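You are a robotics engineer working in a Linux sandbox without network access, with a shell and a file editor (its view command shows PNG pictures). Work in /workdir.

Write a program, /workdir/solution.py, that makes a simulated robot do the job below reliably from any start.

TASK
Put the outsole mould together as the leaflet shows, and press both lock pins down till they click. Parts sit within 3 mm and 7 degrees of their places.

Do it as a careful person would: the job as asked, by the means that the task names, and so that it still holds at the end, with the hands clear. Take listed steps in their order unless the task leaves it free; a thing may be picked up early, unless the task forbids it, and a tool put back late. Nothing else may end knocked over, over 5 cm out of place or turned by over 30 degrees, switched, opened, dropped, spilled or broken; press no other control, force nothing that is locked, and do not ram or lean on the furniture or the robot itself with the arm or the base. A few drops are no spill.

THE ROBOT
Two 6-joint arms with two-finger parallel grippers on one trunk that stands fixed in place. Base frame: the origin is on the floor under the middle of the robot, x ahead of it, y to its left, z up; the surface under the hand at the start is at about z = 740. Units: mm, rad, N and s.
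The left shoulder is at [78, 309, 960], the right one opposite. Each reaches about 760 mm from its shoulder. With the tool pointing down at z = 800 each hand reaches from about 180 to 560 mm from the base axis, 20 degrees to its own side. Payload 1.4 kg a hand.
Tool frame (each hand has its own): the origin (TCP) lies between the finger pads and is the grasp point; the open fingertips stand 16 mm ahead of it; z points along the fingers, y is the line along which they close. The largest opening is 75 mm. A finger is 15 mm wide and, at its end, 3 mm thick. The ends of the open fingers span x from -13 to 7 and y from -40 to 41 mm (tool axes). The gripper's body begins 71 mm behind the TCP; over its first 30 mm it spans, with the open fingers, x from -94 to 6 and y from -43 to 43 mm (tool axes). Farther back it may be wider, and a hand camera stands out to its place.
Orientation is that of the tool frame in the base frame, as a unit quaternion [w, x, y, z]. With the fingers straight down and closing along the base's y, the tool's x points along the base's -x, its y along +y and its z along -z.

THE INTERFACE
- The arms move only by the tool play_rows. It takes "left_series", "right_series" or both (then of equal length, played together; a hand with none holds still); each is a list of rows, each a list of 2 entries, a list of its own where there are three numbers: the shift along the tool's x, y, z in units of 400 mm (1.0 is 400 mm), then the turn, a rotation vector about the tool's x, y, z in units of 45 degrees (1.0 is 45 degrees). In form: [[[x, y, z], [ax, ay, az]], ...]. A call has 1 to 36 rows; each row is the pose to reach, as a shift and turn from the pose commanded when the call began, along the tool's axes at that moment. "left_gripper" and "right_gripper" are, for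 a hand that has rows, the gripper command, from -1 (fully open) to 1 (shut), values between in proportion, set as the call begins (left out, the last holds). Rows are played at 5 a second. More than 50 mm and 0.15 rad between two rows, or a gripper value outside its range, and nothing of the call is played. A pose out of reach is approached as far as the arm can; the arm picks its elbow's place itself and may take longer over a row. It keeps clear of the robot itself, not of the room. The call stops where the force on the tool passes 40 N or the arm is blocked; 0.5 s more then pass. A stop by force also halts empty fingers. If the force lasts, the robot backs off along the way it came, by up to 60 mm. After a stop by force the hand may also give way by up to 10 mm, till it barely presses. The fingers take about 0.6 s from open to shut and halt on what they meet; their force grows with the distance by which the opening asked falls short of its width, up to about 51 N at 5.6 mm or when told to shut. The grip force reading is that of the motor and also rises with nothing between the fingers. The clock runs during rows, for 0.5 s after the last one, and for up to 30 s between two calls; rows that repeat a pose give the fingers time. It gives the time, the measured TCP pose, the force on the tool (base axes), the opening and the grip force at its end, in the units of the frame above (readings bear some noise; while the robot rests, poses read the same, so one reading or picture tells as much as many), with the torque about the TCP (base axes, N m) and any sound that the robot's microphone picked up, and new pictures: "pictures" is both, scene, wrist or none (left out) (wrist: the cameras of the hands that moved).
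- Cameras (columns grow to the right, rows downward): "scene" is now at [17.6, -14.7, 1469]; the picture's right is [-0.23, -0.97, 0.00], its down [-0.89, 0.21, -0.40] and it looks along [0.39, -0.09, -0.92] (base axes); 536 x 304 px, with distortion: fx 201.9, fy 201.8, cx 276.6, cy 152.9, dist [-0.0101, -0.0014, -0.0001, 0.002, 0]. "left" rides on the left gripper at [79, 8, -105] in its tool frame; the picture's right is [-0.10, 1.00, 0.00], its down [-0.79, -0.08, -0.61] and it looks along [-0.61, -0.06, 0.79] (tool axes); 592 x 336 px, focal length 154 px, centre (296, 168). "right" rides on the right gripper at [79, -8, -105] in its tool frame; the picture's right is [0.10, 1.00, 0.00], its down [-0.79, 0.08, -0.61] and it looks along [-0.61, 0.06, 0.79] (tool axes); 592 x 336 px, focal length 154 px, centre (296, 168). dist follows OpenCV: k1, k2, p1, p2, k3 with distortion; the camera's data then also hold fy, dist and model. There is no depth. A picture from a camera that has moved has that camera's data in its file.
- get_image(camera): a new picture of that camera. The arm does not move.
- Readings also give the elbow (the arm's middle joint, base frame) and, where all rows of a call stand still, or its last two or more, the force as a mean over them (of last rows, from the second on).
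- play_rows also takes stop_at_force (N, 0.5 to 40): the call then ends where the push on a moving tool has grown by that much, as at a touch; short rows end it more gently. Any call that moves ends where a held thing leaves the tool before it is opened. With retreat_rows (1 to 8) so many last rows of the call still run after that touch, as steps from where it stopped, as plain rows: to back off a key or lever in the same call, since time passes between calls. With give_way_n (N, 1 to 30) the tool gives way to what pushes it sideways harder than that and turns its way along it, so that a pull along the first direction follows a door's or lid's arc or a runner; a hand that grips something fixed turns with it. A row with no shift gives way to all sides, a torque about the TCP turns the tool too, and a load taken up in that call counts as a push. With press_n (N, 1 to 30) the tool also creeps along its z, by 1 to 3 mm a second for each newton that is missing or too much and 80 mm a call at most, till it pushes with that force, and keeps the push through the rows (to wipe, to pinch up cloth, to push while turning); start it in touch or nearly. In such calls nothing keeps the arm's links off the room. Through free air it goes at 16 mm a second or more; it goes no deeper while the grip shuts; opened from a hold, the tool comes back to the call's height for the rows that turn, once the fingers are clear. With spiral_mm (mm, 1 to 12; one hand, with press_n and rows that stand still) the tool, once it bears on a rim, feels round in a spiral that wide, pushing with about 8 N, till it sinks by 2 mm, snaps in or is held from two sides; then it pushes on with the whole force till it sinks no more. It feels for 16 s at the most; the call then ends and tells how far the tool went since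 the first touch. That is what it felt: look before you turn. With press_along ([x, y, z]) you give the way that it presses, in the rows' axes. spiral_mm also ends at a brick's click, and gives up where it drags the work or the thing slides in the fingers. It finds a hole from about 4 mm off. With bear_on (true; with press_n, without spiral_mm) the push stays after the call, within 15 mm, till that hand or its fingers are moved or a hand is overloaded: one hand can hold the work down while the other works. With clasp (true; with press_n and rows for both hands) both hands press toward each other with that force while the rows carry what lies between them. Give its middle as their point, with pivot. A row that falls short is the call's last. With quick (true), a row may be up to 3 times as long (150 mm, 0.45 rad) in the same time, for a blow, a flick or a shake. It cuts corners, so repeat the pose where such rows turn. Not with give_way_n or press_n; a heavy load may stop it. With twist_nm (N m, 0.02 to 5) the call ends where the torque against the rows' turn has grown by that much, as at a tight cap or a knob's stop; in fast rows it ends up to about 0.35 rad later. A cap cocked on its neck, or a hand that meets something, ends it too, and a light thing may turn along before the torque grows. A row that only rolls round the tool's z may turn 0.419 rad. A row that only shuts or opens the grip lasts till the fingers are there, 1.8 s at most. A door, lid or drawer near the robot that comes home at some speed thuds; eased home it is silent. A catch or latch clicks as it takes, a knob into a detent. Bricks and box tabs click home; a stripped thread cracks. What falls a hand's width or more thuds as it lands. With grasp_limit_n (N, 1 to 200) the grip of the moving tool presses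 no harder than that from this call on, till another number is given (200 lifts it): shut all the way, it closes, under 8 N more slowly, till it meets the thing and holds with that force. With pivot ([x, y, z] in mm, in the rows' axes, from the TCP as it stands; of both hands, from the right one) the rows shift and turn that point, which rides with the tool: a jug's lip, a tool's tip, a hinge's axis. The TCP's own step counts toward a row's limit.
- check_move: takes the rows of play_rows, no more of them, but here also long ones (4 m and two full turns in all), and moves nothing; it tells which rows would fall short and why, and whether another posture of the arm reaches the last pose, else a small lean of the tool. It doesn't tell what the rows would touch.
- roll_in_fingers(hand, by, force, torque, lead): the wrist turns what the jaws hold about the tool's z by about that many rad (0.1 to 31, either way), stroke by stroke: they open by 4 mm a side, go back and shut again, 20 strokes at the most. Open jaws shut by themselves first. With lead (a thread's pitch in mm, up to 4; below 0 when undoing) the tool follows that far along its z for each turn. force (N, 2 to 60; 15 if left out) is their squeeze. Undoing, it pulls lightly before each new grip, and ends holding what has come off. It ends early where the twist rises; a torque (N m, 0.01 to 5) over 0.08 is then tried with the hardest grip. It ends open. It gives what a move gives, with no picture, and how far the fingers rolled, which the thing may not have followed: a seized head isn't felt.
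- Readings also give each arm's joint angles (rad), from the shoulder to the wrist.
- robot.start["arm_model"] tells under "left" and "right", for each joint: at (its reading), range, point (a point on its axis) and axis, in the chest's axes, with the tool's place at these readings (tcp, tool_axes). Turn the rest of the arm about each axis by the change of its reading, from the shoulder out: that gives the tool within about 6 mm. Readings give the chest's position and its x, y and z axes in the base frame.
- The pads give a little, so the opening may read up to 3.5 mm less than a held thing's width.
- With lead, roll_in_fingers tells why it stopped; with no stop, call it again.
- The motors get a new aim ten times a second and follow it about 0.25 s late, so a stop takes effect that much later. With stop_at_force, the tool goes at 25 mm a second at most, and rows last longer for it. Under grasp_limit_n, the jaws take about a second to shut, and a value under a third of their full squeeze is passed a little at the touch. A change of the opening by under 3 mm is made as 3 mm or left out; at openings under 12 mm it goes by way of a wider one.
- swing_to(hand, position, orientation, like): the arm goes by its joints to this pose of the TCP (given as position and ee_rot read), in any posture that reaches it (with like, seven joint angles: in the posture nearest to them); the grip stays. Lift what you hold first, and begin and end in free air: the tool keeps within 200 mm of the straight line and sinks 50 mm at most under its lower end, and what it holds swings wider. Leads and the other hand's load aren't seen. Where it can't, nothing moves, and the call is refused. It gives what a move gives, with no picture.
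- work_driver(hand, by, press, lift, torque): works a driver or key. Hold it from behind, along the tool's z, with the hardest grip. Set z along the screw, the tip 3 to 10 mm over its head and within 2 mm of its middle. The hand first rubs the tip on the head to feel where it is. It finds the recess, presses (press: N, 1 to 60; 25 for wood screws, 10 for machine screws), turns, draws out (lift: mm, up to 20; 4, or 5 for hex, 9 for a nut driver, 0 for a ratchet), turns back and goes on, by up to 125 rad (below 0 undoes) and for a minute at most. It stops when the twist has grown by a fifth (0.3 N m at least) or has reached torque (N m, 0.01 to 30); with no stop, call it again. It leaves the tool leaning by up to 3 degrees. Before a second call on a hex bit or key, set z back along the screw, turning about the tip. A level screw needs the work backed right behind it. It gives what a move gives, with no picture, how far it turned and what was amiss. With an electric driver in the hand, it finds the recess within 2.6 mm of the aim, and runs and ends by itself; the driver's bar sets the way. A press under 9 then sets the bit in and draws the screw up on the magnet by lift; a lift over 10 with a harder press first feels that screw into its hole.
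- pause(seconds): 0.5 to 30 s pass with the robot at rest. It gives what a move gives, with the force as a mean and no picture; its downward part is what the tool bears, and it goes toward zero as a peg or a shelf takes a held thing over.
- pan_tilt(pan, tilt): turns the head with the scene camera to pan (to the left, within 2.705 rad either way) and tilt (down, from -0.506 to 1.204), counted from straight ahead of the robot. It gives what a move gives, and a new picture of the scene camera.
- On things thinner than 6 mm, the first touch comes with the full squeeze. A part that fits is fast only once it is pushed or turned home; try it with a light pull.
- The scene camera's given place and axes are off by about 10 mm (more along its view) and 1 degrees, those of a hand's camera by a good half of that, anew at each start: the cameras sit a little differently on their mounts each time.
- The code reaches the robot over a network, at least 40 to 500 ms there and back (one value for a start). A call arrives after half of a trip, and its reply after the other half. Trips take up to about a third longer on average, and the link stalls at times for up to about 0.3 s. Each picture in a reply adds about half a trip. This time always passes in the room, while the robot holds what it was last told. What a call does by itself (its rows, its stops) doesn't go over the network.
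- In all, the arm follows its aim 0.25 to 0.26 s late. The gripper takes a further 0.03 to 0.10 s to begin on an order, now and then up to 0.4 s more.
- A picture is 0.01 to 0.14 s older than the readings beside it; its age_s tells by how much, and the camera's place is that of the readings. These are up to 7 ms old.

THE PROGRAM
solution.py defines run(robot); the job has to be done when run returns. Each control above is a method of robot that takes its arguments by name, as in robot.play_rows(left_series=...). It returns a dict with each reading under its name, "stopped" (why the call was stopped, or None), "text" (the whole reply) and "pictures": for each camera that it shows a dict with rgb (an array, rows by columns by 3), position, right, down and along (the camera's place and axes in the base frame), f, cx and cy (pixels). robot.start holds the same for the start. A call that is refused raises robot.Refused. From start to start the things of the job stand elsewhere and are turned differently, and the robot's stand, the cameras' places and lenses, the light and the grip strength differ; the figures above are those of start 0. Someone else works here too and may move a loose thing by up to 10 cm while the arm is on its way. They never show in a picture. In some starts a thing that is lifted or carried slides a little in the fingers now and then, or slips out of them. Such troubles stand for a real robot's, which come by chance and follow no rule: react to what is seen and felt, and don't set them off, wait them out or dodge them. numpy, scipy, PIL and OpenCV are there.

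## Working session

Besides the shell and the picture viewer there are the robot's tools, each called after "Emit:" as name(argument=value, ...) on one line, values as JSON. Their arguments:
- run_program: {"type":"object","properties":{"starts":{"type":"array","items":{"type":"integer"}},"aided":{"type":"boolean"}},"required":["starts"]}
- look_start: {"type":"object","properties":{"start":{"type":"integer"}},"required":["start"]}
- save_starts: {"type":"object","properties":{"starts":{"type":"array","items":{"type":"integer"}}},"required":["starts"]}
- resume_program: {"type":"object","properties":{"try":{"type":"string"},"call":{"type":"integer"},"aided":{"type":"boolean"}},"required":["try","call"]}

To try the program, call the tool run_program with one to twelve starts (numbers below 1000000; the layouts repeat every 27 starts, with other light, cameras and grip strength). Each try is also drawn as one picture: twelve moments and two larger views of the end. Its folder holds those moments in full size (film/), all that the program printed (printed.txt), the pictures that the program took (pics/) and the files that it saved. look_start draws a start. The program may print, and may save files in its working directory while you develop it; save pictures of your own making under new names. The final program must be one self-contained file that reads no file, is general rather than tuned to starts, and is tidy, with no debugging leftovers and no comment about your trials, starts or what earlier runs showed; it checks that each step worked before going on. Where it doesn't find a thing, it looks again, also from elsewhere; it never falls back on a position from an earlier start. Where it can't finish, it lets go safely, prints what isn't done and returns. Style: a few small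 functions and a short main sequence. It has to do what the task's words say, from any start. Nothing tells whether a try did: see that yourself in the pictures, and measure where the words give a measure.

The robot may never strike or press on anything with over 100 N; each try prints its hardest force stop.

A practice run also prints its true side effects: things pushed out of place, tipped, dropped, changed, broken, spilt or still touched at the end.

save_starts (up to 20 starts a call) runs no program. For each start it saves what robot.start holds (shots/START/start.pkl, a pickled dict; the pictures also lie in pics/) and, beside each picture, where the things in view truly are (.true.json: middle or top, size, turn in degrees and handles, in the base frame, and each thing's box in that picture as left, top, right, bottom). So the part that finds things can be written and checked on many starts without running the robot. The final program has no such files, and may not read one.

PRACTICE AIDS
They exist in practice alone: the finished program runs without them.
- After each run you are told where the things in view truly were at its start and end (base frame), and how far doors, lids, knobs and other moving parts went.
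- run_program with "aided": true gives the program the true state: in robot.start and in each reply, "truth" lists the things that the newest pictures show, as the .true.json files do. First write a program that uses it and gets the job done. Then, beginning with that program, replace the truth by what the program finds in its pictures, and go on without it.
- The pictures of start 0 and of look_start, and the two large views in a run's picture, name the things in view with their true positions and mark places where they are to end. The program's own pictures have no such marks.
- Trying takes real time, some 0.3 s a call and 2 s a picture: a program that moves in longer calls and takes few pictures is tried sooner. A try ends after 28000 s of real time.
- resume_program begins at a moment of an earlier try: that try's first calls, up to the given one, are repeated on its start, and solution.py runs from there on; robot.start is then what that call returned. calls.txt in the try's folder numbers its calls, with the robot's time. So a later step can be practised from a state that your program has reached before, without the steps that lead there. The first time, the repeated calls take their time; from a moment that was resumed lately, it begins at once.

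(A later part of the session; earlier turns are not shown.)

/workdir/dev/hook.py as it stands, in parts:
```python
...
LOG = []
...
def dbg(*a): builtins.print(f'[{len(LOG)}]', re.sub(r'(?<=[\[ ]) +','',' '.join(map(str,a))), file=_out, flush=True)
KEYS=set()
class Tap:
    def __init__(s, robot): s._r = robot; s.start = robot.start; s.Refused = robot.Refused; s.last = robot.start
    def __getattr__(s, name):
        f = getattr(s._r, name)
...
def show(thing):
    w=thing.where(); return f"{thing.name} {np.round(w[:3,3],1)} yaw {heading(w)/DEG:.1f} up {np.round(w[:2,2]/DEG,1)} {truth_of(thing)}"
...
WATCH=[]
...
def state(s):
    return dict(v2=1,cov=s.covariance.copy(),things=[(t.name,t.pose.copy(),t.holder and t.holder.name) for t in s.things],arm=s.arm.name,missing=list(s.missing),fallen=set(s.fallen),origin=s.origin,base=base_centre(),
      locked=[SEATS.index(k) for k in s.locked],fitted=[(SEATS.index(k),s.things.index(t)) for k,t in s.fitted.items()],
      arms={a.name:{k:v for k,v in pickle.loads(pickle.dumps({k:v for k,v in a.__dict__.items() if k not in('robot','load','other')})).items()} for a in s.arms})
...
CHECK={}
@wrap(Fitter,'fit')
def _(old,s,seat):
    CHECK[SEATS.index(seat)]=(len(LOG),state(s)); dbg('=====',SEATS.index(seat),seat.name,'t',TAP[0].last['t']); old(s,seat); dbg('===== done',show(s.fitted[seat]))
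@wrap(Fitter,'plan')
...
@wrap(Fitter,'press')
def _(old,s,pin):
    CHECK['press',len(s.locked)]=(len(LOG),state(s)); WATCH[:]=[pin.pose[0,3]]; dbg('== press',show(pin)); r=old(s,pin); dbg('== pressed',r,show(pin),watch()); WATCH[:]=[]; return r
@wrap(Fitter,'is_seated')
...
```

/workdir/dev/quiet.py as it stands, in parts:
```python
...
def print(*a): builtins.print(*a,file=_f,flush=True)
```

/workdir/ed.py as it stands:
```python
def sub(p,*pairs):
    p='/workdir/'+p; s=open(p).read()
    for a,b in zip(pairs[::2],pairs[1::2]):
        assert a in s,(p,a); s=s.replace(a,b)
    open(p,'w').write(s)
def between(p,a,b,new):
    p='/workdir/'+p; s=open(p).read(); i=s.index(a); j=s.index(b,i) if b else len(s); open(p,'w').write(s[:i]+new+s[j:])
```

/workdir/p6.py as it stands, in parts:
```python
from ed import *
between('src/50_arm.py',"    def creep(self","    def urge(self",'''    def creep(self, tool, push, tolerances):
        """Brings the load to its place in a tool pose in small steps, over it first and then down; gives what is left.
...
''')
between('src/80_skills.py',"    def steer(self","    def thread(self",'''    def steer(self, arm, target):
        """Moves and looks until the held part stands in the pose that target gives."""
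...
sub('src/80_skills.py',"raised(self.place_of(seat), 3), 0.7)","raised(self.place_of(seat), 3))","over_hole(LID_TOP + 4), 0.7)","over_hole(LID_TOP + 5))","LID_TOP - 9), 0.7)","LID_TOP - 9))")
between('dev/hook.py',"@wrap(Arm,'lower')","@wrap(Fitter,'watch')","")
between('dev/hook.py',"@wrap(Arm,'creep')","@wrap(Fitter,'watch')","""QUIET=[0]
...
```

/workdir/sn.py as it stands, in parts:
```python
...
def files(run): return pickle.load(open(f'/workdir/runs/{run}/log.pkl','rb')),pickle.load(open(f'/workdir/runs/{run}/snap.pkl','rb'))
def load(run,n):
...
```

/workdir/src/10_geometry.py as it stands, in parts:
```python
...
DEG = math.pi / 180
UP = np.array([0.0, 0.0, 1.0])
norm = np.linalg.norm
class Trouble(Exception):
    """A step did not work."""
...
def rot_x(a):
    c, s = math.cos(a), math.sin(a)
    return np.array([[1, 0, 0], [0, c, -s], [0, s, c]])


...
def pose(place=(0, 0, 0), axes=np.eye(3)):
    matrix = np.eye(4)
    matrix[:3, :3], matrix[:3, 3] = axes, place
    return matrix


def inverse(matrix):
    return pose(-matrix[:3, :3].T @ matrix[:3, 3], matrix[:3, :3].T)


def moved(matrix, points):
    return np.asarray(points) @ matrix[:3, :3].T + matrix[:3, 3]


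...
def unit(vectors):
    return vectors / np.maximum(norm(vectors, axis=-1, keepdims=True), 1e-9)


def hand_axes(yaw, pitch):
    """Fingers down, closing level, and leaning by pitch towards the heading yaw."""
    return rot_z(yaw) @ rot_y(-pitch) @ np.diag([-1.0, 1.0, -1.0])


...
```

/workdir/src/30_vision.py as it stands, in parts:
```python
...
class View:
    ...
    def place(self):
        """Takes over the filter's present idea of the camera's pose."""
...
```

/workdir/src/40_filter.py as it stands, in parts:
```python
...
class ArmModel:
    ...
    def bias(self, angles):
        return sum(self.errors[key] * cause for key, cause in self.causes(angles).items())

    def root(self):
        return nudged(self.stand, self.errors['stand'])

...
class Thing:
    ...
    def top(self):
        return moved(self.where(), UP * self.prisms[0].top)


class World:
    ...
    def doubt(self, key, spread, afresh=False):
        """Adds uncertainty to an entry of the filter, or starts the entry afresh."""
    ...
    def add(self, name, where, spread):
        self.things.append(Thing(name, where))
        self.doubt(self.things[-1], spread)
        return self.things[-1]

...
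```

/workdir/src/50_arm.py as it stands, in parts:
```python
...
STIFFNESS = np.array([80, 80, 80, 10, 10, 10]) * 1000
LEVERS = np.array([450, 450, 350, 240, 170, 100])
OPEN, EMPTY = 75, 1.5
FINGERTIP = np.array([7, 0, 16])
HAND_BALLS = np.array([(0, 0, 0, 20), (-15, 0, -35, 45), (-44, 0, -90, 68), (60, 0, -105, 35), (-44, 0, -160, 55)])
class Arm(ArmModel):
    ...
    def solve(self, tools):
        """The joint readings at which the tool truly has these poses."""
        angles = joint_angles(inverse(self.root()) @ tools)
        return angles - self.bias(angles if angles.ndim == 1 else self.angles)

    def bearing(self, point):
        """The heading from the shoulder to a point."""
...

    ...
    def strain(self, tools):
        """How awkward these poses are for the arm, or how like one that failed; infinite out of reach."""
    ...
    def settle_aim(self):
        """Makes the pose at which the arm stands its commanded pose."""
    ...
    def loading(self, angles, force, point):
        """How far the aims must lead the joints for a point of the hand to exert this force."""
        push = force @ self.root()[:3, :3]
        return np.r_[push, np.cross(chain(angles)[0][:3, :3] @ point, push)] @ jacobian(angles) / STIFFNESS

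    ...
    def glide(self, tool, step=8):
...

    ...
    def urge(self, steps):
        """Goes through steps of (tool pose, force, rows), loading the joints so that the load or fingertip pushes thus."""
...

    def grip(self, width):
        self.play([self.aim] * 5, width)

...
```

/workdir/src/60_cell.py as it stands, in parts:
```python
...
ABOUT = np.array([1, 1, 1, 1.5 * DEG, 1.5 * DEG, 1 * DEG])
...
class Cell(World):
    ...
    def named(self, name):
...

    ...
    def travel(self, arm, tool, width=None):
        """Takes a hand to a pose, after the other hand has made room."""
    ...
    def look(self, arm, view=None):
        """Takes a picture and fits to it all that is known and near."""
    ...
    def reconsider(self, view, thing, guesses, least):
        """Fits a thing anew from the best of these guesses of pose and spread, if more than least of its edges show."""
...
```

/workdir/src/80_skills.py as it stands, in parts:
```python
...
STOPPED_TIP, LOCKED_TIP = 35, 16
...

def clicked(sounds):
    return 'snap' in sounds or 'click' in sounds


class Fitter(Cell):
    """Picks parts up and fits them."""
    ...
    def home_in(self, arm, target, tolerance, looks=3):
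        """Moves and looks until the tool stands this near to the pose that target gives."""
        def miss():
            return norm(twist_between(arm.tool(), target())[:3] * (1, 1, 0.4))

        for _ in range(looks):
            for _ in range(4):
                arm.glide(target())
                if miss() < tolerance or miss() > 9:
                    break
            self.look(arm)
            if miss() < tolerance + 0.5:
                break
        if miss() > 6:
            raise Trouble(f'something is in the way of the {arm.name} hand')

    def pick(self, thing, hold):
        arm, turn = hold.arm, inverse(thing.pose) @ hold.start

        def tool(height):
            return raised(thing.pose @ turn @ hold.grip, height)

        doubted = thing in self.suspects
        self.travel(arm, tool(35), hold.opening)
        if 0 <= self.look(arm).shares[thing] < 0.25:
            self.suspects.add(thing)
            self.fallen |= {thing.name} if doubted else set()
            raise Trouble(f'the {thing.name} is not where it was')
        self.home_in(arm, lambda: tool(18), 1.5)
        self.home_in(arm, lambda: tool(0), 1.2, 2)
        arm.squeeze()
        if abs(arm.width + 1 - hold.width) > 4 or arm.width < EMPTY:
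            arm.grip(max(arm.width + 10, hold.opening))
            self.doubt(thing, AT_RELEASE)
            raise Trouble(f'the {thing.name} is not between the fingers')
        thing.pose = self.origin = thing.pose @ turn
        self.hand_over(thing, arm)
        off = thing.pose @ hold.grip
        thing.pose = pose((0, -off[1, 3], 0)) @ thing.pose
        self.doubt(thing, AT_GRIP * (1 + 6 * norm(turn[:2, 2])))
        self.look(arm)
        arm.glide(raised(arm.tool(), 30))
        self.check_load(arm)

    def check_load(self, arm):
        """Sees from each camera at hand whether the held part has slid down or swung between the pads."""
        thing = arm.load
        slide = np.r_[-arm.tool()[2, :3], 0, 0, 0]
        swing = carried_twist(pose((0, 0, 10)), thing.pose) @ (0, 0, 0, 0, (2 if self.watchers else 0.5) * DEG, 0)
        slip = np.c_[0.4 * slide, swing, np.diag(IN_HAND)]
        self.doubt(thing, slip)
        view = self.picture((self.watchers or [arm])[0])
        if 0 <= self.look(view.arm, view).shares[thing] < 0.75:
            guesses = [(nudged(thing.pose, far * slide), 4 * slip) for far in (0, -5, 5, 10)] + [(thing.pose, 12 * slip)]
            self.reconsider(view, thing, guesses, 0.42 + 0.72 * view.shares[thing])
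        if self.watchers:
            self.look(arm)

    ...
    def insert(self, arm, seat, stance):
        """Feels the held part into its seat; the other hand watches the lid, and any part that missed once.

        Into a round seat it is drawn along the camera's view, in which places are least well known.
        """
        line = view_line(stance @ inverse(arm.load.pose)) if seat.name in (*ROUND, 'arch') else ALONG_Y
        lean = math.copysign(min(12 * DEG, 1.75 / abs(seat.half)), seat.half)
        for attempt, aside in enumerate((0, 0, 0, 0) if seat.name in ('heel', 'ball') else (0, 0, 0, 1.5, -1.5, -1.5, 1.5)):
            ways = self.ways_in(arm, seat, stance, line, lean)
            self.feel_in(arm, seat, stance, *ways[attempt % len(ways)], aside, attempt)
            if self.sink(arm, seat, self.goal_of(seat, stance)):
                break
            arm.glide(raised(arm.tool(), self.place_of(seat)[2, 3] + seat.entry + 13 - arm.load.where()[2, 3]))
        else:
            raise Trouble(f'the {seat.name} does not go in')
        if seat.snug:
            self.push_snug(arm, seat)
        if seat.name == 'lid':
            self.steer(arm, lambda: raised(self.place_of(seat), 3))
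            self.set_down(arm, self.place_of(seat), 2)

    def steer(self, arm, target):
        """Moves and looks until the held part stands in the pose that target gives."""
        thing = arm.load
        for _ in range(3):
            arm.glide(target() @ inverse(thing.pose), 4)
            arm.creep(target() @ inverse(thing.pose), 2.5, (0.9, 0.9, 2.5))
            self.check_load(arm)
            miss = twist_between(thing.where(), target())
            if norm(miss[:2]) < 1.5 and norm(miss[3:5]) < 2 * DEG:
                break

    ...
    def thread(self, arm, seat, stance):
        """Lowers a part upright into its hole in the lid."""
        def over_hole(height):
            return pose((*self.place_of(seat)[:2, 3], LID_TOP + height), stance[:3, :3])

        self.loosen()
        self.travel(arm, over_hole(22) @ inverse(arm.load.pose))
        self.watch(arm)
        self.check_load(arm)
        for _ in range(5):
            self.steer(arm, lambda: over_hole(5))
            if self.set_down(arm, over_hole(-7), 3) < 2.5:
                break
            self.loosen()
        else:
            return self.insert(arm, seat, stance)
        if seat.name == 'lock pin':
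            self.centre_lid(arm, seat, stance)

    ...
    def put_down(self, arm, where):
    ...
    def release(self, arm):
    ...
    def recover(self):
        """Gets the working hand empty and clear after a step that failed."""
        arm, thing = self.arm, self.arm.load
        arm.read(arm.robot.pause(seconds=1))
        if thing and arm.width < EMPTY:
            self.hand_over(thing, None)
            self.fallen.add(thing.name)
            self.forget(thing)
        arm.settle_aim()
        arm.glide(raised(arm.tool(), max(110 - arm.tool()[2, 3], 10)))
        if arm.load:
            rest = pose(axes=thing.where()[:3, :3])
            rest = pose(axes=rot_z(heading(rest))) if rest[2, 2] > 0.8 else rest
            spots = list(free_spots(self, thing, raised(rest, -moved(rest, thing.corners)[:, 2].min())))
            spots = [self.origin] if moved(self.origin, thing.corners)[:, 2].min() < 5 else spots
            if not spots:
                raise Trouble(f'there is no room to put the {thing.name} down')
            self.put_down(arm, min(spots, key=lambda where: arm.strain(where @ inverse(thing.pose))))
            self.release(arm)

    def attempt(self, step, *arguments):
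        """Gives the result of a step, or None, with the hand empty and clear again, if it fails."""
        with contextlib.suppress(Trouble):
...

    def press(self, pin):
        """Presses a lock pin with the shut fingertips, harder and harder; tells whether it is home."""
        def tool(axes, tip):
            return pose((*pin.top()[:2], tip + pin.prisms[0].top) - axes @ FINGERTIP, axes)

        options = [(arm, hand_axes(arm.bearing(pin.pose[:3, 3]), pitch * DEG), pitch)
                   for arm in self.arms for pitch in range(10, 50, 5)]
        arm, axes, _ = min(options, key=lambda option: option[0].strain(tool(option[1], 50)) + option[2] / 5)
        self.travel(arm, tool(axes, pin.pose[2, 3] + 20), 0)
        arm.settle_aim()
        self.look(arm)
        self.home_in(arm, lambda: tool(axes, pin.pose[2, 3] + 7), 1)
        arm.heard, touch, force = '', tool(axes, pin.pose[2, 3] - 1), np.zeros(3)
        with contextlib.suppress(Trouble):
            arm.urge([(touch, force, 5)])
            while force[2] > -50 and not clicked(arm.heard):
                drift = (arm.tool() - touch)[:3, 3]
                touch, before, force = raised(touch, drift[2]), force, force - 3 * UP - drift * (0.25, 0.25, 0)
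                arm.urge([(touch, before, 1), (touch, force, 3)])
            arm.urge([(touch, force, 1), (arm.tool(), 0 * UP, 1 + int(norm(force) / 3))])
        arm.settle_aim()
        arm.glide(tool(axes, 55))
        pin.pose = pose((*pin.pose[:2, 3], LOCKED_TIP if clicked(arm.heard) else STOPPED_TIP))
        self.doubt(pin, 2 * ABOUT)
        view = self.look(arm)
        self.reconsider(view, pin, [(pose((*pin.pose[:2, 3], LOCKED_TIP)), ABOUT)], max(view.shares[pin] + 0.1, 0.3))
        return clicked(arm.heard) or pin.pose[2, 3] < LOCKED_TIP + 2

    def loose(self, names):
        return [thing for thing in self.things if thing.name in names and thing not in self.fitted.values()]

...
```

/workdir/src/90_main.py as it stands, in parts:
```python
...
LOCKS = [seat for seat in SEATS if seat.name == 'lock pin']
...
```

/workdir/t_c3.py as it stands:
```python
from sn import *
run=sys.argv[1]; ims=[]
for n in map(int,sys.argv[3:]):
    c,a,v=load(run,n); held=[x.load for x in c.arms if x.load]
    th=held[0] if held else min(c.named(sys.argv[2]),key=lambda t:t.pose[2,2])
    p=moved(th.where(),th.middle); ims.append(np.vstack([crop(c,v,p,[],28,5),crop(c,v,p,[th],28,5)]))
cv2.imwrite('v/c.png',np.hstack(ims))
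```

View /workdir/v/c.png

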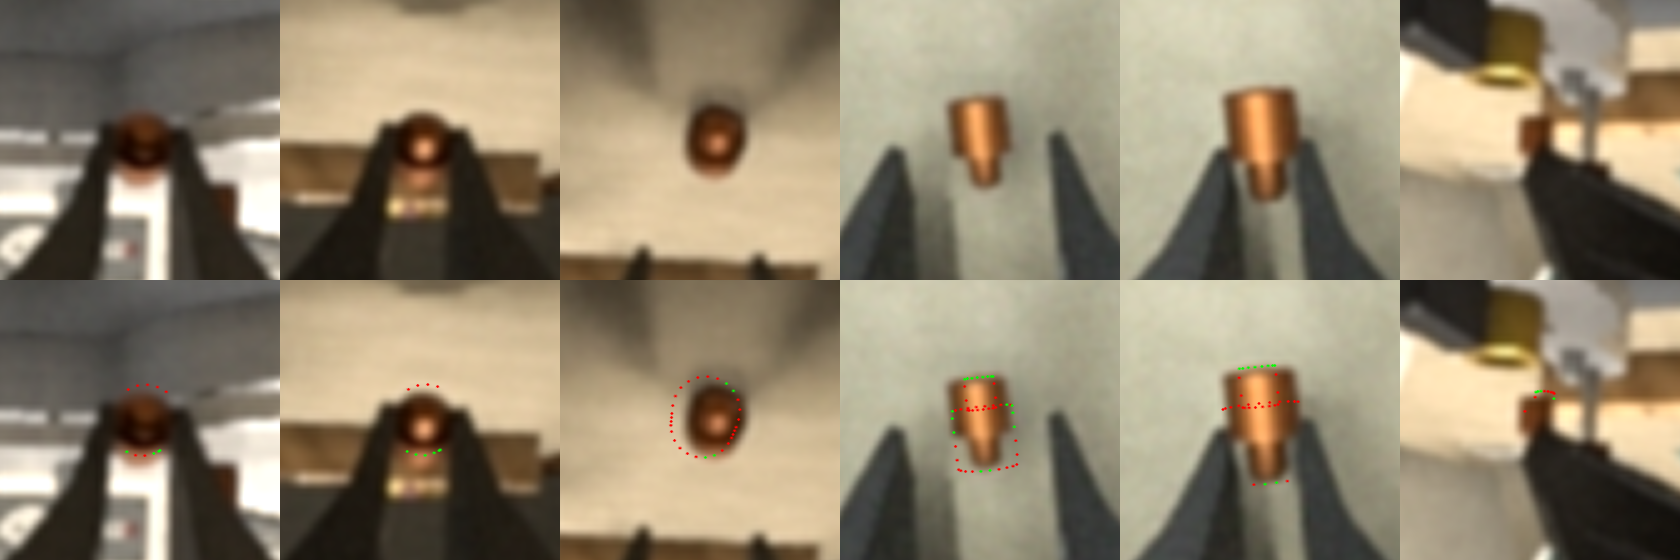

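```bash
cd /workdir; timeout 500 python3 t_cap.py 060 2>&1 | awk '{l=($0 ~ /v-?[0-9]v-?[0-9] > .*XX > /)?"LAUNCH":"      "; if ($0 !~ /X[^>]* > .* > /) print l, $0}' | cut -d'>' -f1,2 | cut -c1-130; timeout 60 python3 t_land.py 2>&1 | tail -22 | cut -c1-200
```

```text
       060_start2 40 1 held P(1,1,48)t1 L(0,1)y0 F(0,0) v1 > P(1,0,43)t2 L(0,0)y0 F(0,0) v1 
       060_start2 54 1 held P(2,2,48)t1 L(1,1)y0 F(0,0) v1 > P(0,0,42)t0 L(0,0)y0 F(0,0) v1 
       060_start2 72 1 held P(0,0,45)t1 L(0,0)y0 F(0,0) v1 > P(1,0,43)t1 L(0,0)y0 F(0,0) v1 
       060_start2 85 1 held P(1,0,47)t2 L(0,0)y0 F(0,0) v1 > P(1,0,43)t2 L(0,0)y0 F(0,0) v1 
       060_start2 97 1 held P(1,-1,48)t1 L(0,0)y-1 F(0,0) v0 > P(0,0,43)t1 L(0,0)y0 F(0,0) v0 
       060_start2 119 1 held P(1,1,45)t1 L(1,1)y0 F(0,0) v1 > P(1,1,42)t2 L(1,1)y0 F(0,0) v1 
       060_start2 136 1 held P(2,2,47)t1 L(1,1)y0 F(0,0) v1 > P(1,1,42)t2 L(1,0)y0 F(0,0) v1 
       060_start2 150 1 held P(1,1,46)t1 L(0,1)y0 F(0,0) v1 > P(1,1,44)t1 L(0,0)y0 F(0,0) v1 
       060_start2 163 1 held P(0,1,45)t1 L(1,1)y0 F(0,0) v1 > P(0,0,43)t1 L(1,1)y0 F(0,0) v1 
       060_start2 174 1 held P(0,0,48)t1 L(0,0)y0 F(0,0) v1 > P(0,0,44)t1 L(0,0)y0 F(0,0) v1 
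       060_start2 186 1 held P(0,0,47)t1 L(0,0)y0 F(0,0) v0 > P(0,0,43)t1 L(0,0)y0 F(0,0) v0 
       060_start2 202 1 held P(0,1,47)t1 L(1,1)y0 F(0,0) v1 > P(1,1,43)t2 L(1,1)y0 F(0,0) v1 
       060_start2 248 1 held P(1,0,47)t1 L(1,0)y0 F(0,0) v1 > P(1,-1,44)t1 L(1,0)y-1 F(0,-1) v0 
       062_start11 949 1 FREE P(0,-1,51)t1 L(1,-2)y0 F(0,-1) v-1v-2 > P(0,-2,43)t4 L(0,-1)y0 F(0,-1) v-1v-2 
       062_start11 1000 -1 FREE P(1,-1,48)t1 L(0,-1)y0 F(0,-1) v-1v-2 > P(1,-2,43)t5 L(0,-1)y0 F(0,-1) v-1X 
       062_start13 1197 1 FREE P(2,0,48)t1 L(1,-1)y0 F(0,-1) v0 > P(1,0,43)t3 L(1,-1)y0 F(0,-1) v0 
       062_start13 1271 -1 FREE P(0,0,50)t1 L(1,-1)y0 F(0,-1) v0v0 > P(2,-1,43)t4 L(1,-1)y0 F(0,-1) v0v0 
LAUNCH 062_start9 673 1 FREE P(1,0,52)t1 L(1,0)y0 F(0,0) v1v1 > P(1,2,40)t5 L(1,0)y0 F(0,0) XX 
       064_start9 11 1 held P(0,0,46)t1 L(1,0)y0 F(0,0) v1v1 > P(0,0,44)t0 L(1,0)y0 F(0,0) v1v1 
       065_start9 9 1 FREE P(1,-1,51)t1 L(1,0)y0 F(0,0) v0v1 > P(1,0,43)t1 L(1,0)y0 F(0,0) v0v1 
       065_start9 25 1 FREE P(1,-1,53)t2 L(1,0)y0 F(0,0) v0v1 > P(2,0,43)t3 L(1,0)y0 F(0,0) v0v1 
       065_start9 44 1 FREE P(1,0,52)t1 L(1,0)y0 F(0,0) v1v1 > P(1,0,43)t1 L(1,0)y0 F(0,0) v1v1 
       065_start9 60 1 FREE P(0,-2,50)t1 L(1,0)y-1 F(0,0) v0v1 > P(0,-1,43)t2 L(1,0)y-1 F(0,0) v0v1 
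       065_start9 72 1 FREE P(0,-1,53)t2 L(1,0)y-1 F(0,0) v0v2 > P(0,-1,43)t3 L(1,0)y-1 F(0,0) v0v2 
       065_start9 83 1 FREE P(0,-1,53)t2 L(1,0)y0 F(0,0) v1v2 > P(0,-1,43)t3 L(1,0)y0 F(0,0) v1v2 
       065_start9 95 1 FREE P(2,0,53)t3 L(1,0)y0 F(0,0) v1v2 > P(2,-1,43)t4 L(1,0)y0 F(0,0) v1v2 
       065_start9 110 1 FREE P(1,-1,51)t1 L(1,0)y-1 F(0,0) v0v2 > P(1,-1,43)t2 L(1,0)y-1 F(0,0) v0v2 
       065_start9 141 1 FREE P(2,0,52)t1 L(1,0)y0 F(0,0) v1v1 > P(2,0,43)t4 L(1,0)y0 F(0,0) v1v1 
       065_start9 187 1 FREE P(1,-2,52)t1 L(1,0)y-1 F(0,0) v0v1 > P(0,0,31)t0 L(1,0)y0 F(0,0) v0v1 
       067_start9 77 1 held P(0,-1,45)t1 L(-72,-164)y-30 F(-436,-275)  > P(1,-1,43)t1 L(-72,-164)y-30 F(-436,-275)  
       072_start16 765 1 held P(0,-1,45)t0 L(-1,0)y0 F(0,0) v0v0 > P(0,-1,44)t0 L(-1,0)y0 F(0,0) v0v0 
       072_start16 816 -1 held P(1,0,46)t1 L(0,0)y0 F(0,0) v0v0 > P(1,0,43)t2 L(0,0)y0 F(0,0) v0v0 
       073_start0 793 1 held P(0,-1,46)t0 L(0,-2)y0 F(0,-1) v-1v-2 > P(0,-1,43)t1 L(0,-2)y0 F(0,-1) v-1v-2 
       073_start0 882 -1 held P(0,-1,45)t0 L(0,-1)y0 F(0,-1) v-1 > P(-1,0,44)t0 L(0,-1)y0 F(0,-1) v-1 
       073_start18 870 1 held P(1,0,49)t1 L(0,0)y0 F(-1,0) v0 > P(1,-1,44)t2 L(0,0)y0 F(0,0) v0 
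       073_start18 949 -1 held P(0,0,45)t0 L(0,0)y0 F(0,0) v0v0 > P(0,0,43)t0 L(0,0)y0 F(0,0) v0v0 
       074_start14 788 1 held P(1,-1,45)t1 L(0,-2)y0 F(0,-1) v-2v-2 > P(0,-1,43)t2 L(0,-2)y0 F(0,-1) v-1v-2 
       074_start14 882 -1 held P(0,-1,46)t1 L(0,-2)y0 F(0,-1) v-1v-2 > P(0,-1,44)t1 L(0,-2)y0 F(0,-1) v-1v-2 
       074_start15 784 1 held P(1,-1,45)t1 L(1,-1)y0 F(1,-1) v-1v-1 > P(0,0,44)t1 L(0,-1)y0 F(1,-1) v-1v-1 
       074_start15 880 -1 held P(-1,1,49)t1 L(0,-1)y0 F(1,-1) v0v-1 > P(0,-1,44)t2 L(0,-1)y0 F(1,-1) v0v-1 
       074_start17 780 1 held P(1,0,47)t2 L(1,-1)y0 F(0,-1) v0 > P(1,0,43)t2 L(1,-1)y0 F(0,-1) v0 
       074_start17 889 -1 held P(0,-1,45)t1 L(0,-1)y0 F(0,-1) v0v-1 > P(0,-1,43)t1 L(0,-1)y0 F(0,-1) v0v-1 
       075_start10 1047 1 held P(0,0,46)t1 L(0,-1)y0 F(-1,-1) v-1v-1 > P(0,0,44)t1 L(0,-1)y0 F(-1,-1) v-1v-1 
       075_start10 1137 -1 held P(0,0,45)t1 L(0,-1)y0 F(-1,-1) v0v0 > P(0,0,44)t1 L(0,-1)y0 F(-1,-1) v0v0 
LAUNCH 075_start14 686 1 held P(0,-1,46)t1 L(0,-1)y0 F(0,-1) v-1v-1 > P(-1,0,44)t3 L(-1,0)y0 F(-1,0) XX 
       075_start19 747 1 held P(0,-1,45)t1 L(0,0)y0 F(0,-1) v0v0 > P(0,-1,43)t1 L(0,0)y0 F(0,-1) v0v0 
       075_start19 815 -1 held P(-1,0,46)t1 L(0,-1)y0 F(0,-1) v0v-1 > P(0,0,44)t1 L(0,-1)y0 F(0,-1) v0v0 
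       076_start14 33 1 held P(0,-3,49)t1 L(0,-2)y0 F(0,-1) v-2v-1 > P(0,-1,42)t3 L(0,-1)y0 F(0,-1) v0v-2 
       076_start14 59 1 held P(1,1,47)t2 L(0,0)y1 F(0,0) v1v-1 > P(0,0,43)t1 L(0,-2)y0 F(0,-1) Xv-1 
       077_start14 48 1 held P(0,-1,47)t0 L(-1,-2)y0 F(0,-1) v-2v-1 > P(0,0,44)t0 L(-1,-1)y0 F(0,-1) v-1v-1 
       077_start14 263 1 held P(0,0,46)t0 L(0,0)y0 F(0,0) v0v0 > P(0,0,44)t0 L(0,0)y0 F(0,0) v0v0 
       077_start14 284 1 held P(0,0,47)t1 L(0,-1)y0 F(0,-1) v-1v0 > P(0,0,43)t1 L(0,-1)y0 F(0,-1) v-1v0 
       077_start14 308 1 held P(2,0,48)t1 L(2,0)y0 F(1,-1) v0v0 > P(1,0,44)t1 L(2,0)y0 F(1,-1) v0v0 
       078_start14 68 1 held P(0,2,51)t1 L(0,1)y0 F(0,0) v1v0 > P(0,2,43)t0 L(0,1)y0 F(0,0) v1v0 
       080_start14 58 1 held P(0,0,45)t1 L(0,0)y0 F(0,-1) v0v0 > P(0,0,43)t1 L(0,0)y0 F(0,-1) v0v0 
       080_start14 123 1 held P(0,-1,45)t0 L(1,0)y0 F(0,-1) v-1v0 > P(0,0,44)t0 L(1,0)y0 F(0,-1) v0v0 
       080_start14 164 1 held P(1,0,46)t0 L(1,0)y0 F(0,0) v0v0 > P(0,0,44)t1 L(1,0)y0 F(0,0) v0v0 
       080_start14 238 1 held P(1,1,46)t1 L(1,1)y0 F(0,0) v2v1 > P(1,1,42)t1 L(1,1)y0 F(0,0) v2v1 
       081_start14 50 1 FREE P(1,0,52)t0 L(0,-1)y0 F(0,-1) v-1v-1 > P(1,-1,43)t1 L(0,-1)y0 F(0,-1) v-1v-1 
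LAUNCH 081_start14 77 1 FREE P(1,-1,52)t0 L(1,-1)y0 F(0,-1) v-1v-1 > P(2,0,37)t4 L(1,0)y0 F(0,-1) XX 
       082_start14 53 1 FREE P(-2,0,52)t1 L(-1,0)y-1 F(0,-1) v0v1 > P(-1,0,43)t2 L(-1,0)y-1 F(0,-1) v0v1 
       083_start28 671 1 FREE P(0,0,53)t1 L(1,0)y0 F(1,-1) v1v1 > P(2,-1,43)t4 L(1,0)y0 F(1,-1) v1v1 
       083_start28 791 -1 FREE P(1,0,46)t1 L(0,0)y0 F(1,-1) v1v1 > P(1,0,43)t1 L(0,0)y0 F(1,-1) v1v1 
       083_start30 834 1 FREE P(1,-1,53)t1 L(1,-2)y0 F(1,-1) v-1v-2 > P(2,-2,39)t5 L(1,-2)y0 F(1,-1) v-1v-2 
       083_start30 954 -1 FREE P(1,4,46)t6 L(1,0)y-1 F(1,-1) v0v1 > P(0,4,43)t8 L(1,0)y-1 F(1,-1) v0v1 
       083_start32 722 1 FREE P(0,0,52)t1 L(0,0)y0 F(-1,-1) v0v1 > P(0,-1,43)t2 L(0,0)y0 F(-1,-1) v0v1 
       083_start32 804 -1 FREE P(0,0,51)t1 L(-1,0)y0 F(-1,-1) v0v1 > P(0,0,43)t1 L(-1,0)y0 F(-1,-1) v0v1 
LAUNCH 083_start34 741 1 FREE P(1,-1,54)t1 L(0,-1)y0 F(-1,0) v-1v1 > P(0,0,35)t0 L(0,-1)y0 F(-1,-1) XX 
       083_start36 655 1 FREE P(1,0,51)t0 L(0,0)y0 F(-1,0) v0v1 > P(-1,1,43)t2 L(0,0)y0 F(0,0) v0v1 
       083_start36 764 -1 FREE P(0,-1,52)t1 L(0,0)y0 F(0,0) v0v1 > P(0,0,43)t1 L(0,0)y0 F(0,0) v0v1 
LAUNCH 083_start39 749 1 held P(2,1,47)t4 L(0,-1)y1 F(-1,-1) v1v-1 > P(-2,3,43)t7 L(0,-1)y0 F(-1,-1) XX 
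       083_start40 754 1 FREE P(1,-1,52)t1 L(0,0)y0 F(0,-1) v0v-1 > P(1,-1,43)t2 L(0,0)y0 F(0,-1) v0v-1 
       083_start40 827 -1 FREE P(0,0,52)t3 L(0,0)y0 F(0,-1) v0v-1 > P(1,-1,43)t3 L(0,0)y0 F(0,-1) v0v0 
       083_start41 766 1 FREE P(1,-1,52)t1 L(0,-1)y0 F(-1,-1) v0v-1 > P(0,-1,43)t2 L(0,-1)y0 F(-1,-1) v0v-1 
       083_start41 892 -1 FREE P(0,0,53)t1 L(0,0)y0 F(-1,-1) v0v0 > P(-1,1,43)t3 L(0,0)y0 F(-1,-1) v0v0 
041_start2 198 [((48, 11, 65), 90)] [75. 75.]
050_start2 601 [((86, 107, 7), 90), ((-64, -1, 60), 0)] [31. 30.]
050_start4 651 [((31, -3, 68), 180), ((-8, 103, 7), 90)] [23. 75.]
051_start4 10 [((32, 34, 68), 180), ((93, 69, 7), 90)] [ 0. 75.]
052_start4 26 [((77, 1, 65), 90), ((-112, -21, 39), 109)] [ 0. 75.]
058_start2 48 [((39, 3, 65), 90), ((-61, -196, 7), 90)] [27.  0.]
060_start2 257 [((-54, -107, 7), 90)] [19.  0.]
065_start9 204 [((142, -92, 7), 90), ((-181, -175, 7), 90)] [ 0. 18.]
066_start9 13 [((-122, -107, 7), 90), ((-398, -86, 7), 90)] [38. 18.]
067_start9 23 [((56, -5, 79), 2), ((-68, -5, 81), 2)] [38. 18.]
074_start14 884 [((59, 22, 65), 90), ((-71, 185, 7), 90)] [26.  0.]
076_start14 59 [((58, 2, 63), 26), ((-66, -1, 60), 0)] [ 0. 18.]
076_start14 83 [((-81, 180, 7), 90), ((-79, -1, 64), 90)] [ 0. 18.]
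077_start14 309 [((45, -2, 65), 90), ((-130, -117, 7), 90)] [ 0. 18.]
078_start14 73 [((57, 1, 60), 0), ((-11, 181, 10), 117)] [ 0. 18.]
078_start14 87 [((69, -132, 7), 90), ((-11, 181, 10), 117)] [ 0. 18.]
080_start14 245 [((58, 13, 65), 90), ((-65, 1, 60), 0)] [ 0. 18.]
081_start14 77 [((-23, -290, -372), 92), ((-65, 41, 38), 180)] [ 0. 26.]
```

```bash
cd /workdir; python3 an.py 075_start14 | fold -w 250 | tail -4; grep -E "TROUBLE|recognise|== (no )?plan|== drag" runs/075_start14/out.txt | awk -F'[][]' '$2>=680' | cut -c1-200 | head -30; python3 - <<'E'
import pickle,numpy as np
for run in ('075_start14','074_start14'):
    st,L=pickle.load(open(f'/workdir/runs/{run}/log.pkl','rb'))
    for l in L[::-1]:
        t=l[2].get('truth') or []; t=t['things'] if isinstance(t,dict) else t
        v=[(x['centre'],x['tilt']) for x in t if x['name']=='air vent']
        if len(v)==2: print(run,v); break
E
```

```text
c4w10p35/35 ok | 390:8 frame rc10w7p40/40 ok | 430:9 lid lc8w36p30/30 ok | 473:10 bush lc5w24p30/30 G(-94,0,40)t2  | 519:11 vent lc5w13p35/35 V(58,-2,61)t2y-134 G(94,-0,40)t1  | 564:12 vent lc5w13p25/25 G(-94,0,40)t1 V(-67,-1,61)t0y-164  | 607:13 loc
k pin lc26w20p50/50>T rc8w20p-35/56 slid@650 slid@660 (thud) (thud) G(94,-0,40)t0 L(119,-0,42)t1  | 705:14 lock pin lc16w7p0/0>T lc12w20p-25/66 slid@755 G(-94,0,40)t0 L(-119,0,43)t1  | 813:mend UNSEATED@822 | 822:11 vent lc19w13p0/0>T lc24w13p-24/66 
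slid@872 slid@887 slid@913 G(94,-0,40)t1 V(59,-0,61)t7y163 L(119,-1,42)t2  UNSEATED@942 | 942:12 vent UNSEATED@955 lc6w13p30/30 <968 the vent is not between the fingers> UNSEATED@978 lc6w13p30/31 <981 the vent is not where it was> <1096 the vent is n
ot to be found>
[708]  recognise [-367. -115. 0.] lock pin@1:0.73 lock pin@-48:0.57 lock pin@46:0.51 -> lock pin [-399.5 -77.2 10.1] yaw -50.0 up [36.8 -43.9] true err [-0.8 0.1 0. ] yaw 39 tilt 90
[708] == plan lock pin [-398.3 -77.8 10.1] yaw -128.9 up [36.2 -44.4] true err [-0.1 -0.9 0. ] yaw 39 tilt 90 | l c15.9 w7 p0/0 y129/-0 o19 tilt0.00 -> None [-158. -205. 10.] 8.3s
[731]  recognise [-211. -204. 0.] lock pin@-94:0.76 lock pin@-82:0.32 lock pin@-55:0.26 -> lock pin [-157.4 -205.4 10.1] yaw 180.0 up [-57.3 0. ] true err [0.3 0.6 0. ] yaw 270 tilt 90
[731] == plan lock pin [-157.1 -206.9 10.1] yaw -8.4 up [-57.3 0.8] true err [0.6 -0.4 0. ] yaw 270 tilt 90 | l c12.1 w20 p-25/66 y179/74 o32 tilt0.00 -> lock pin [-119. 0. 43.] 6.8s
[833]  recognise [-18. -159. 0.] vent@-29:0.79 vent@152:0.64 vent@0:0.62 -> vent [-23.1 -171.4 6.6] yaw 65.0 up [24.2 51.9] true err [-1.2 -2.4 -0.5] yaw -14 tilt 90
[833] == plan vent [-20.6 -170.2 6.6] yaw -101.6 up [16.5 54.9] true err [-0.1 -0.7 -0.5] yaw -14 tilt 90 | l c19.4 w13 p0/0 y73/90 o25 tilt-0.00 -> None [-70. -218. 7.] 28.6s
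[854] == plan vent [-70.7 -217.9 6.5] yaw 83.1 up [0.4 57.3] true err [0.1 0.1 0.6] yaw -1 tilt 90 | l c23.6 w13 p-24/66 y90/59 o25 tilt-0.00 -> vent [58. -0. 51.] 0.5s
[955] == plan vent [-64.1 4.7 51.1] yaw 0.1 up [0.1 -0.9] true err [-123.3 5.6 1.1] yaw 253 tilt 0 | l c6.4 w13 p30/30 y15/30 o25 tilt0.02 -> vent [-65. -1. 51.] 0.3s
[968] TROUBLE the vent is not between the fingers
[978] == plan vent [-65.5 7.1 50.5] yaw 0.1 up [-0.1 -0. ] true err [-124.8 8.1 0.5] yaw 253 tilt 0 | l c5.5 w13 p30/31 y75/90 o25 tilt-0.00 -> vent [-65. -1. 51.] 0.2s
[981] TROUBLE the vent is not where it was
[1096] TROUBLE the vent is not to be found
075_start14 [([902.0, -610.0, 7.0], 90), ([387.0, 78.0, 747.0], 90)]
074_start14 [([547.0, 126.0, 800.0], 0), ([732.0, 131.0, 747.0], 90)]
```

```bash
cd /workdir; cat > e.py <<'E'
from ed import *
between('src/80_skills.py',"    def press(self, pin):","    def loose(self",'''    def press(self, seat):
        """Presses a lock pin with the shut fingertips, held as upright as the reach allows; tells whether it clicked."""
        def tool(axes, over, tip):
            return pose((*over[:2], tip + pin.prisms[0].top) - axes @ FINGERTIP, axes)

        pin = self.fitted[seat]
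        options = [(arm, hand_axes(arm.bearing(pin.top()), pitch * DEG), pitch)
                   for arm in self.arms for pitch in range(10, 50, 2)]
        arm, axes, _ = min(options, key=lambda option: option[0].strain(tool(option[1], seat.place, 55)) + option[2] / 1.5)
        self.travel(arm, tool(axes, seat.place, 62), 0)
        arm.settle_aim()
        self.doubt(pin, 2 * ABOUT)
        self.look(arm)
        self.home_in(arm, lambda: tool(axes, (pin.top() + seat.place) / 2, pin.pose[2, 3] + 8), 1)
        arm.heard = ''
        with contextlib.suppress(Trouble):
            arm.urge([(tool(axes, (pin.top() + seat.place) / 2, pin.pose[2, 3] - 1), 0 * UP, 5)])
            arm.bear_down(tool(axes, seat.place, STOPPED_TIP))
        arm.settle_aim()
        arm.glide(tool(axes, seat.place, 55))
        pin.pose = pose((*seat.place[:2], LOCKED_TIP if arm.heard_click() else STOPPED_TIP))
        return arm.heard_click()

''')
sub('src/80_skills.py','''def clicked(sounds):
    return 'snap' in sounds or 'click' in sounds


''','',
'''        for _ in range(3):
            if self.attempt(self.press, self.fitted[seat]):''','''        for _ in range(4):
            if self.attempt(self.press, seat):''',
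'''        for _ in range(5):
            self.steer(arm, lambda: over_hole(5))''','''        for _ in range(4):
            self.steer(arm, lambda: over_hole(5))''',
'''            return self.insert(arm, seat, stance)
''','''            raise Trouble(f'the {seat.name} does not go in')
''',
'''        if 0 <= self.look(arm).shares[thing] < 0.25:
''','''        view = self.look(arm)
        if thing.name in self.fallen and thing.name in ('vent', 'bush'):
            self.check_ends(view, thing)
        if 0 <= view.shares[thing] < 0.25:
''',
'''    def check_load(self, arm):''','''    def check_ends(self, view, thing):
        """Sees whether a part that fell has its head at the other end, which does not show when it is seen end on."""
        axis, head = thing.pose[:3, 2], thing.prisms[0]
        flips = [thing.pose @ pose(UP * (head.top + end), rot_x(math.pi)) for end in (0, head.bottom)]
        self.reconsider(view, thing, [(flip, ABOUT) for flip in flips], max(view.shares[thing] + 0.2, 0.5))
        if axis @ thing.pose[:3, 2] < 0:
            self.suspects.discard(thing)
            raise Trouble(f'the {thing.name} lies the other way round')

    def check_load(self, arm):''',
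'''            self.put_down(arm, min(spots, key=lambda where: arm.strain(where @ inverse(thing.pose))))
            self.release(arm)
''','''            self.put_down(arm, min(spots, key=lambda where: arm.strain(where @ inverse(thing.pose))))
            self.release(arm)
            if thing.name in self.fallen:
                self.suspects.add(thing)
''')
sub('src/50_arm.py','''    def grip(self, width):''','''    def heard_click(self):
        return 'snap' in self.heard or 'click' in self.heard

    def bear_down(self, tool):
        """Pushes down with the fingertip, over its place in a tool pose, harder and harder until something clicks.

        The push leans outwards where the wrist could not bear it upright.
        """
        axes, force, outwards = tool[:3, :3], np.zeros(3), unit(tool[:3, 2] * (1, 1, 0))
        while force[2] > -45 and not self.heard_click():
            torques = self.loading(self.angles, force, FINGERTIP) * STIFFNESS / 1000
            drift = moved(self.tool(self.angles - self.errors['sag'] * torques) - tool, FINGERTIP) * (1, 1, 0)
            touch = pose(moved(self.tool(), FINGERTIP) - drift - axes @ FINGERTIP, axes)
            before, force = force, force - 3 * UP - 0.2 * drift
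            lead, relief = (self.loading(self.angles, push, FINGERTIP)[3] for push in (force, -outwards))
            force += outwards * max(lead - GREATEST_WRIST_LEAD, 0) / relief
            self.urge([(touch, before, 1), (touch, force, 3)])
        self.urge([(self.tool(), force, 1), (self.tool(), 0 * UP, 1 + int(norm(force) / 3))])

    def grip(self, width):''',
'''OPEN, EMPTY = 75, 1.5
''','''GREATEST_WRIST_LEAD = 0.15
OPEN, EMPTY = 75, 1.5
''')
sub('dev/hook.py','''def _(old,s,pin):
    CHECK['press',len(s.locked)]=(len(LOG),state(s)); WATCH[:]=[pin.pose[0,3]]; dbg('== press',show(pin)); r=old(s,pin);''','''def _(old,s,seat):
    pin=s.fitted[seat]; CHECK['press',len(s.locked)]=(len(LOG),state(s)); WATCH[:]=[pin.pose[0,3]]; dbg('== press',show(pin)); r=old(s,seat);''')
E
python3 e.py; cat > t_pr.py <<'E'
from sn import *
c,a,v=load('083_start30',966)
st=[x.errors['stand'].copy() for x in c.arms]
for bx in (447,497,547,597):
  for by in (-90,-40,10,60,110):
    for x,s in zip(c.arms,st): x.errors['stand']=s+np.r_[by+90,597-bx,0,0,0,0]
    row=[]
    for seat in LOCKS:
        tool=lambda axes,tip: pose((*seat.place[:2],tip+60)-axes@FINGERTIP,axes)
        o=[(arm,hand_axes(arm.bearing(np.array(seat.place)),p*DEG),p) for arm in c.arms for p in range(10,50,2)]
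        arm,axes,p=min(o,key=lambda o:o[0].strain(tool(o[1],55))+o[2]/1.5); q=arm.solve(tool(axes,35))
        row.append(f"{arm.name[0]} p{p} q3 {q[2]:.2f}/{arm.solve(tool(axes,62))[2]:.2f}/{arm.solve(tool(axes,16))[2]:.2f} lead {np.round(arm.loading(q,-25*UP,FINGERTIP)[1:4],2)}")
    print(bx,by,' | '.join(row))
E
python3 t_pr.py | tail -10
```

```text
547 -90 r p10 q3 -0.65/-0.76/-0.59 lead [0.15 0.08 0.04] | l p30 q3 -0.60/-0.68/-0.55 lead [0.17 0.1  0.18]
547 -40 r p14 q3 -0.58/-0.68/-0.53 lead [0.15 0.09 0.08] | l p26 q3 -0.56/-0.64/-0.51 lead [0.16 0.1  0.14]
547 10 r p18 q3 -0.56/-0.66/-0.51 lead [0.16 0.09 0.13] | l p22 q3 -0.57/-0.65/-0.52 lead [0.16 0.09 0.09]
547 60 r p22 q3 -0.58/-0.68/-0.53 lead [0.17 0.1  0.17] | l p18 q3 -0.61/-0.71/-0.56 lead [0.15 0.08 0.05]
547 110 r p26 q3 -0.64/-0.74/-0.59 lead [0.17 0.11 0.22] | l p16 q3 -0.61/-0.70/-0.56 lead [0.15 0.08 0.02]
597 -90 r p22 q3 -0.58/-0.67/-0.53 lead [0.17 0.1  0.17] | l p40 q3 -0.58/-0.65/-0.54 lead [0.18 0.11 0.29]
597 -40 r p24 q3 -0.60/-0.69/-0.55 lead [0.17 0.1  0.2 ] | l p34 q3 -0.65/-0.74/-0.61 lead [0.18 0.11 0.23]
597 10 r p28 q3 -0.56/-0.64/-0.51 lead [0.17 0.11 0.24] | l p32 q3 -0.57/-0.65/-0.53 lead [0.17 0.1  0.21]
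597 60 r p32 q3 -0.56/-0.64/-0.52 lead [0.18 0.11 0.28] | l p28 q3 -0.63/-0.72/-0.58 lead [0.17 0.1  0.16]
597 110 r p36 q3 -0.60/-0.68/-0.56 lead [0.19 0.12 0.32] | l p26 q3 -0.64/-0.73/-0.59 lead [0.16 0.1  0.14]
```

```bash
cd /workdir; cat > e.py <<'E'
from ed import *
sub('src/50_arm.py','''        push = force @ self.root()[:3, :3]
        return''','''        push, angles = force @ self.root()[:3, :3], angles + self.bias(self.angles)
        return''','GREATEST_WRIST_LEAD = 0.15','GREATEST_WRIST_LEAD = 0.16')
sub('src/80_skills.py','option[0].strain(tool(option[1], seat.place, 55)) + option[2] / 1.5)','option[0].strain(tool(option[1], seat.place, 60)) + 1.5 * option[2])')
E
python3 e.py; sed -i 's/tool(o\[1\],55))+o\[2\]\/1.5/tool(o[1],60))+o[2]*1.5/' t_pr.py; python3 t_pr.py | tail -10; cat > t_flip2.py <<'E'
from sn import *
for run,ns in (('083_start39',[879,898,923,1143,1146]),('083_start34',range(849,1080))):
  for n in ns:
    if n not in files(run)[1]: continue
    c,a,v=load(run,n)
    if any(x.load for x in c.arms) or not c.named('vent'): continue
    th=min(c.named('vent'),key=lambda t:t.pose[2,2])
    if th.pose[2,2]>.8 or norm(th.pose[:3,3]-a.tool()[:3,3])>70: continue
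    c.look(a,v); s=v.shares[th]
    try: c.check_ends(v,th); r='same'
    except Trouble: r='FLIP'
    print(run,n,round(s,2),r,round(v.shares[th],2))
E
python3 t_flip2.py
```

```text
547 -90 r p10 q3 -0.65/-0.76/-0.59 lead [ 0.14  0.08 -0.01] | l p28 q3 -0.70/-0.80/-0.65 lead [0.17 0.1  0.19]
547 -40 r p12 q3 -0.68/-0.79/-0.63 lead [0.15 0.08 0.01] | l p22 q3 -0.78/-0.90/-0.72 lead [0.16 0.09 0.12]
547 10 r p14 q3 -0.78/-0.91/-0.71 lead [0.15 0.08 0.03] | l p20 q3 -0.67/-0.77/-0.61 lead [0.16 0.09 0.1 ]
547 60 r p20 q3 -0.69/-0.79/-0.63 lead [0.16 0.09 0.1 ] | l p16 q3 -0.72/-0.83/-0.66 lead [0.15 0.09 0.05]
547 110 r p24 q3 -0.76/-0.88/-0.70 lead [0.17 0.1  0.15] | l p14 q3 -0.71/-0.83/-0.66 lead [0.15 0.08 0.03]
597 -90 r p20 q3 -0.68/-0.79/-0.63 lead [0.16 0.09 0.1 ] | l p36 q3 -0.80/-0.90/-0.74 lead [0.19 0.11 0.27]
597 -40 r p22 q3 -0.70/-0.81/-0.64 lead [0.16 0.09 0.13] | l p32 q3 -0.77/-0.87/-0.71 lead [0.18 0.11 0.23]
597 10 r p24 q3 -0.77/-0.90/-0.71 lead [0.17 0.1  0.15] | l p30 q3 -0.67/-0.76/-0.62 lead [0.17 0.1  0.21]
597 60 r p28 q3 -0.78/-0.90/-0.72 lead [0.17 0.1  0.19] | l p26 q3 -0.74/-0.85/-0.69 lead [0.17 0.1  0.16]
597 110 r p34 q3 -0.71/-0.81/-0.66 lead [0.18 0.11 0.26] | l p24 q3 -0.75/-0.86/-0.69 lead [0.17 0.1  0.14]
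083_start39 879 0.62 same 0.62
083_start39 898 0.62 same 0.62
083_start39 923 0.31 FLIP 0.74
083_start39 1143 0.58 same 0.58
083_start34 864 0.92 same 0.92
083_start34 866 0.84 same 0.84
083_start34 868 0.0 same 0.0
083_start34 872 0.67 same 0.67
083_start34 887 1.0 same 1.0
083_start34 891 0.79 same 0.79
083_start34 894 0.78 same 0.78
083_start34 896 0.8 same 0.8
083_start34 965 0.63 same 0.63
083_start34 967 0.71 same 0.71
083_start34 972 0.0 same 0.0
083_start34 987 0.52 same 0.52
083_start34 989 0.52 same 0.52
083_start34 994 0.0 same 0.0
083_start34 1009 0.72 FLIP 0.95
083_start34 1012 0.68 same 0.68
083_start34 1014 0.66 same 0.66
083_start34 1016 0.53 FLIP 0.83
083_start34 1031 0.8 same 0.8
083_start34 1035 0.82 same 0.82
083_start34 1037 0.85 same 0.85
083_start34 1039 0.74 same 0.74
083_start34 1054 0.82 same 0.82
083_start34 1056 0.78 same 0.78
083_start34 1058 0.74 same 0.74
083_start34 1063 0.77 same 0.77
```

```bash
cd /workdir; python3 t_c3.py 083_start34 vent 1009 1012 1014 1016 1031 1035; awk -F'[][]' '$2>=995 && $2<=1060' runs/083_start34/out.txt | grep -E "recognise|plan|TROUB" | cut -c1-200
```

```text
[1007]  recognise [172. 8. 0.] vent@61:0.82 vent@0:0.65 vent@-180:0.54 -> vent [181.5 0.5 6.6] yaw 145.0 up [-46.9 32.9] true err [0. -0.7 -0.5] yaw 227 tilt 90
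[1007] == plan vent [180.9 0.8 6.6] yaw 123.0 up [-43.7 37. ] true err [-0.1 0.3 -0.5] yaw 227 tilt 90 | r c26.9 w13 p40/40 y140/120 o25 tilt-0.00 -> None [-133. -121. 7.] 72.3s
[1031] == plan vent [-132.4 -121. 6.4] yaw 130.2 up [-28.4 49.8] true err [-0.7 0.7 -0.6] yaw 209 tilt 90 | l c22.0 w13 p-4/-5 y120/60 o25 tilt0.00 -> None [-147. -171. 7.] 171.5s
[1054] == plan vent [-144.7 -172.6 6.2] yaw 52.8 up [29.4 49.2] true err [0.2 -0. -0.7] yaw 150 tilt 90 | l c23.6 w13 p-24/66 y59/59 o25 tilt-0.00 -> vent [-66. 0. 51.] 1.5s
```

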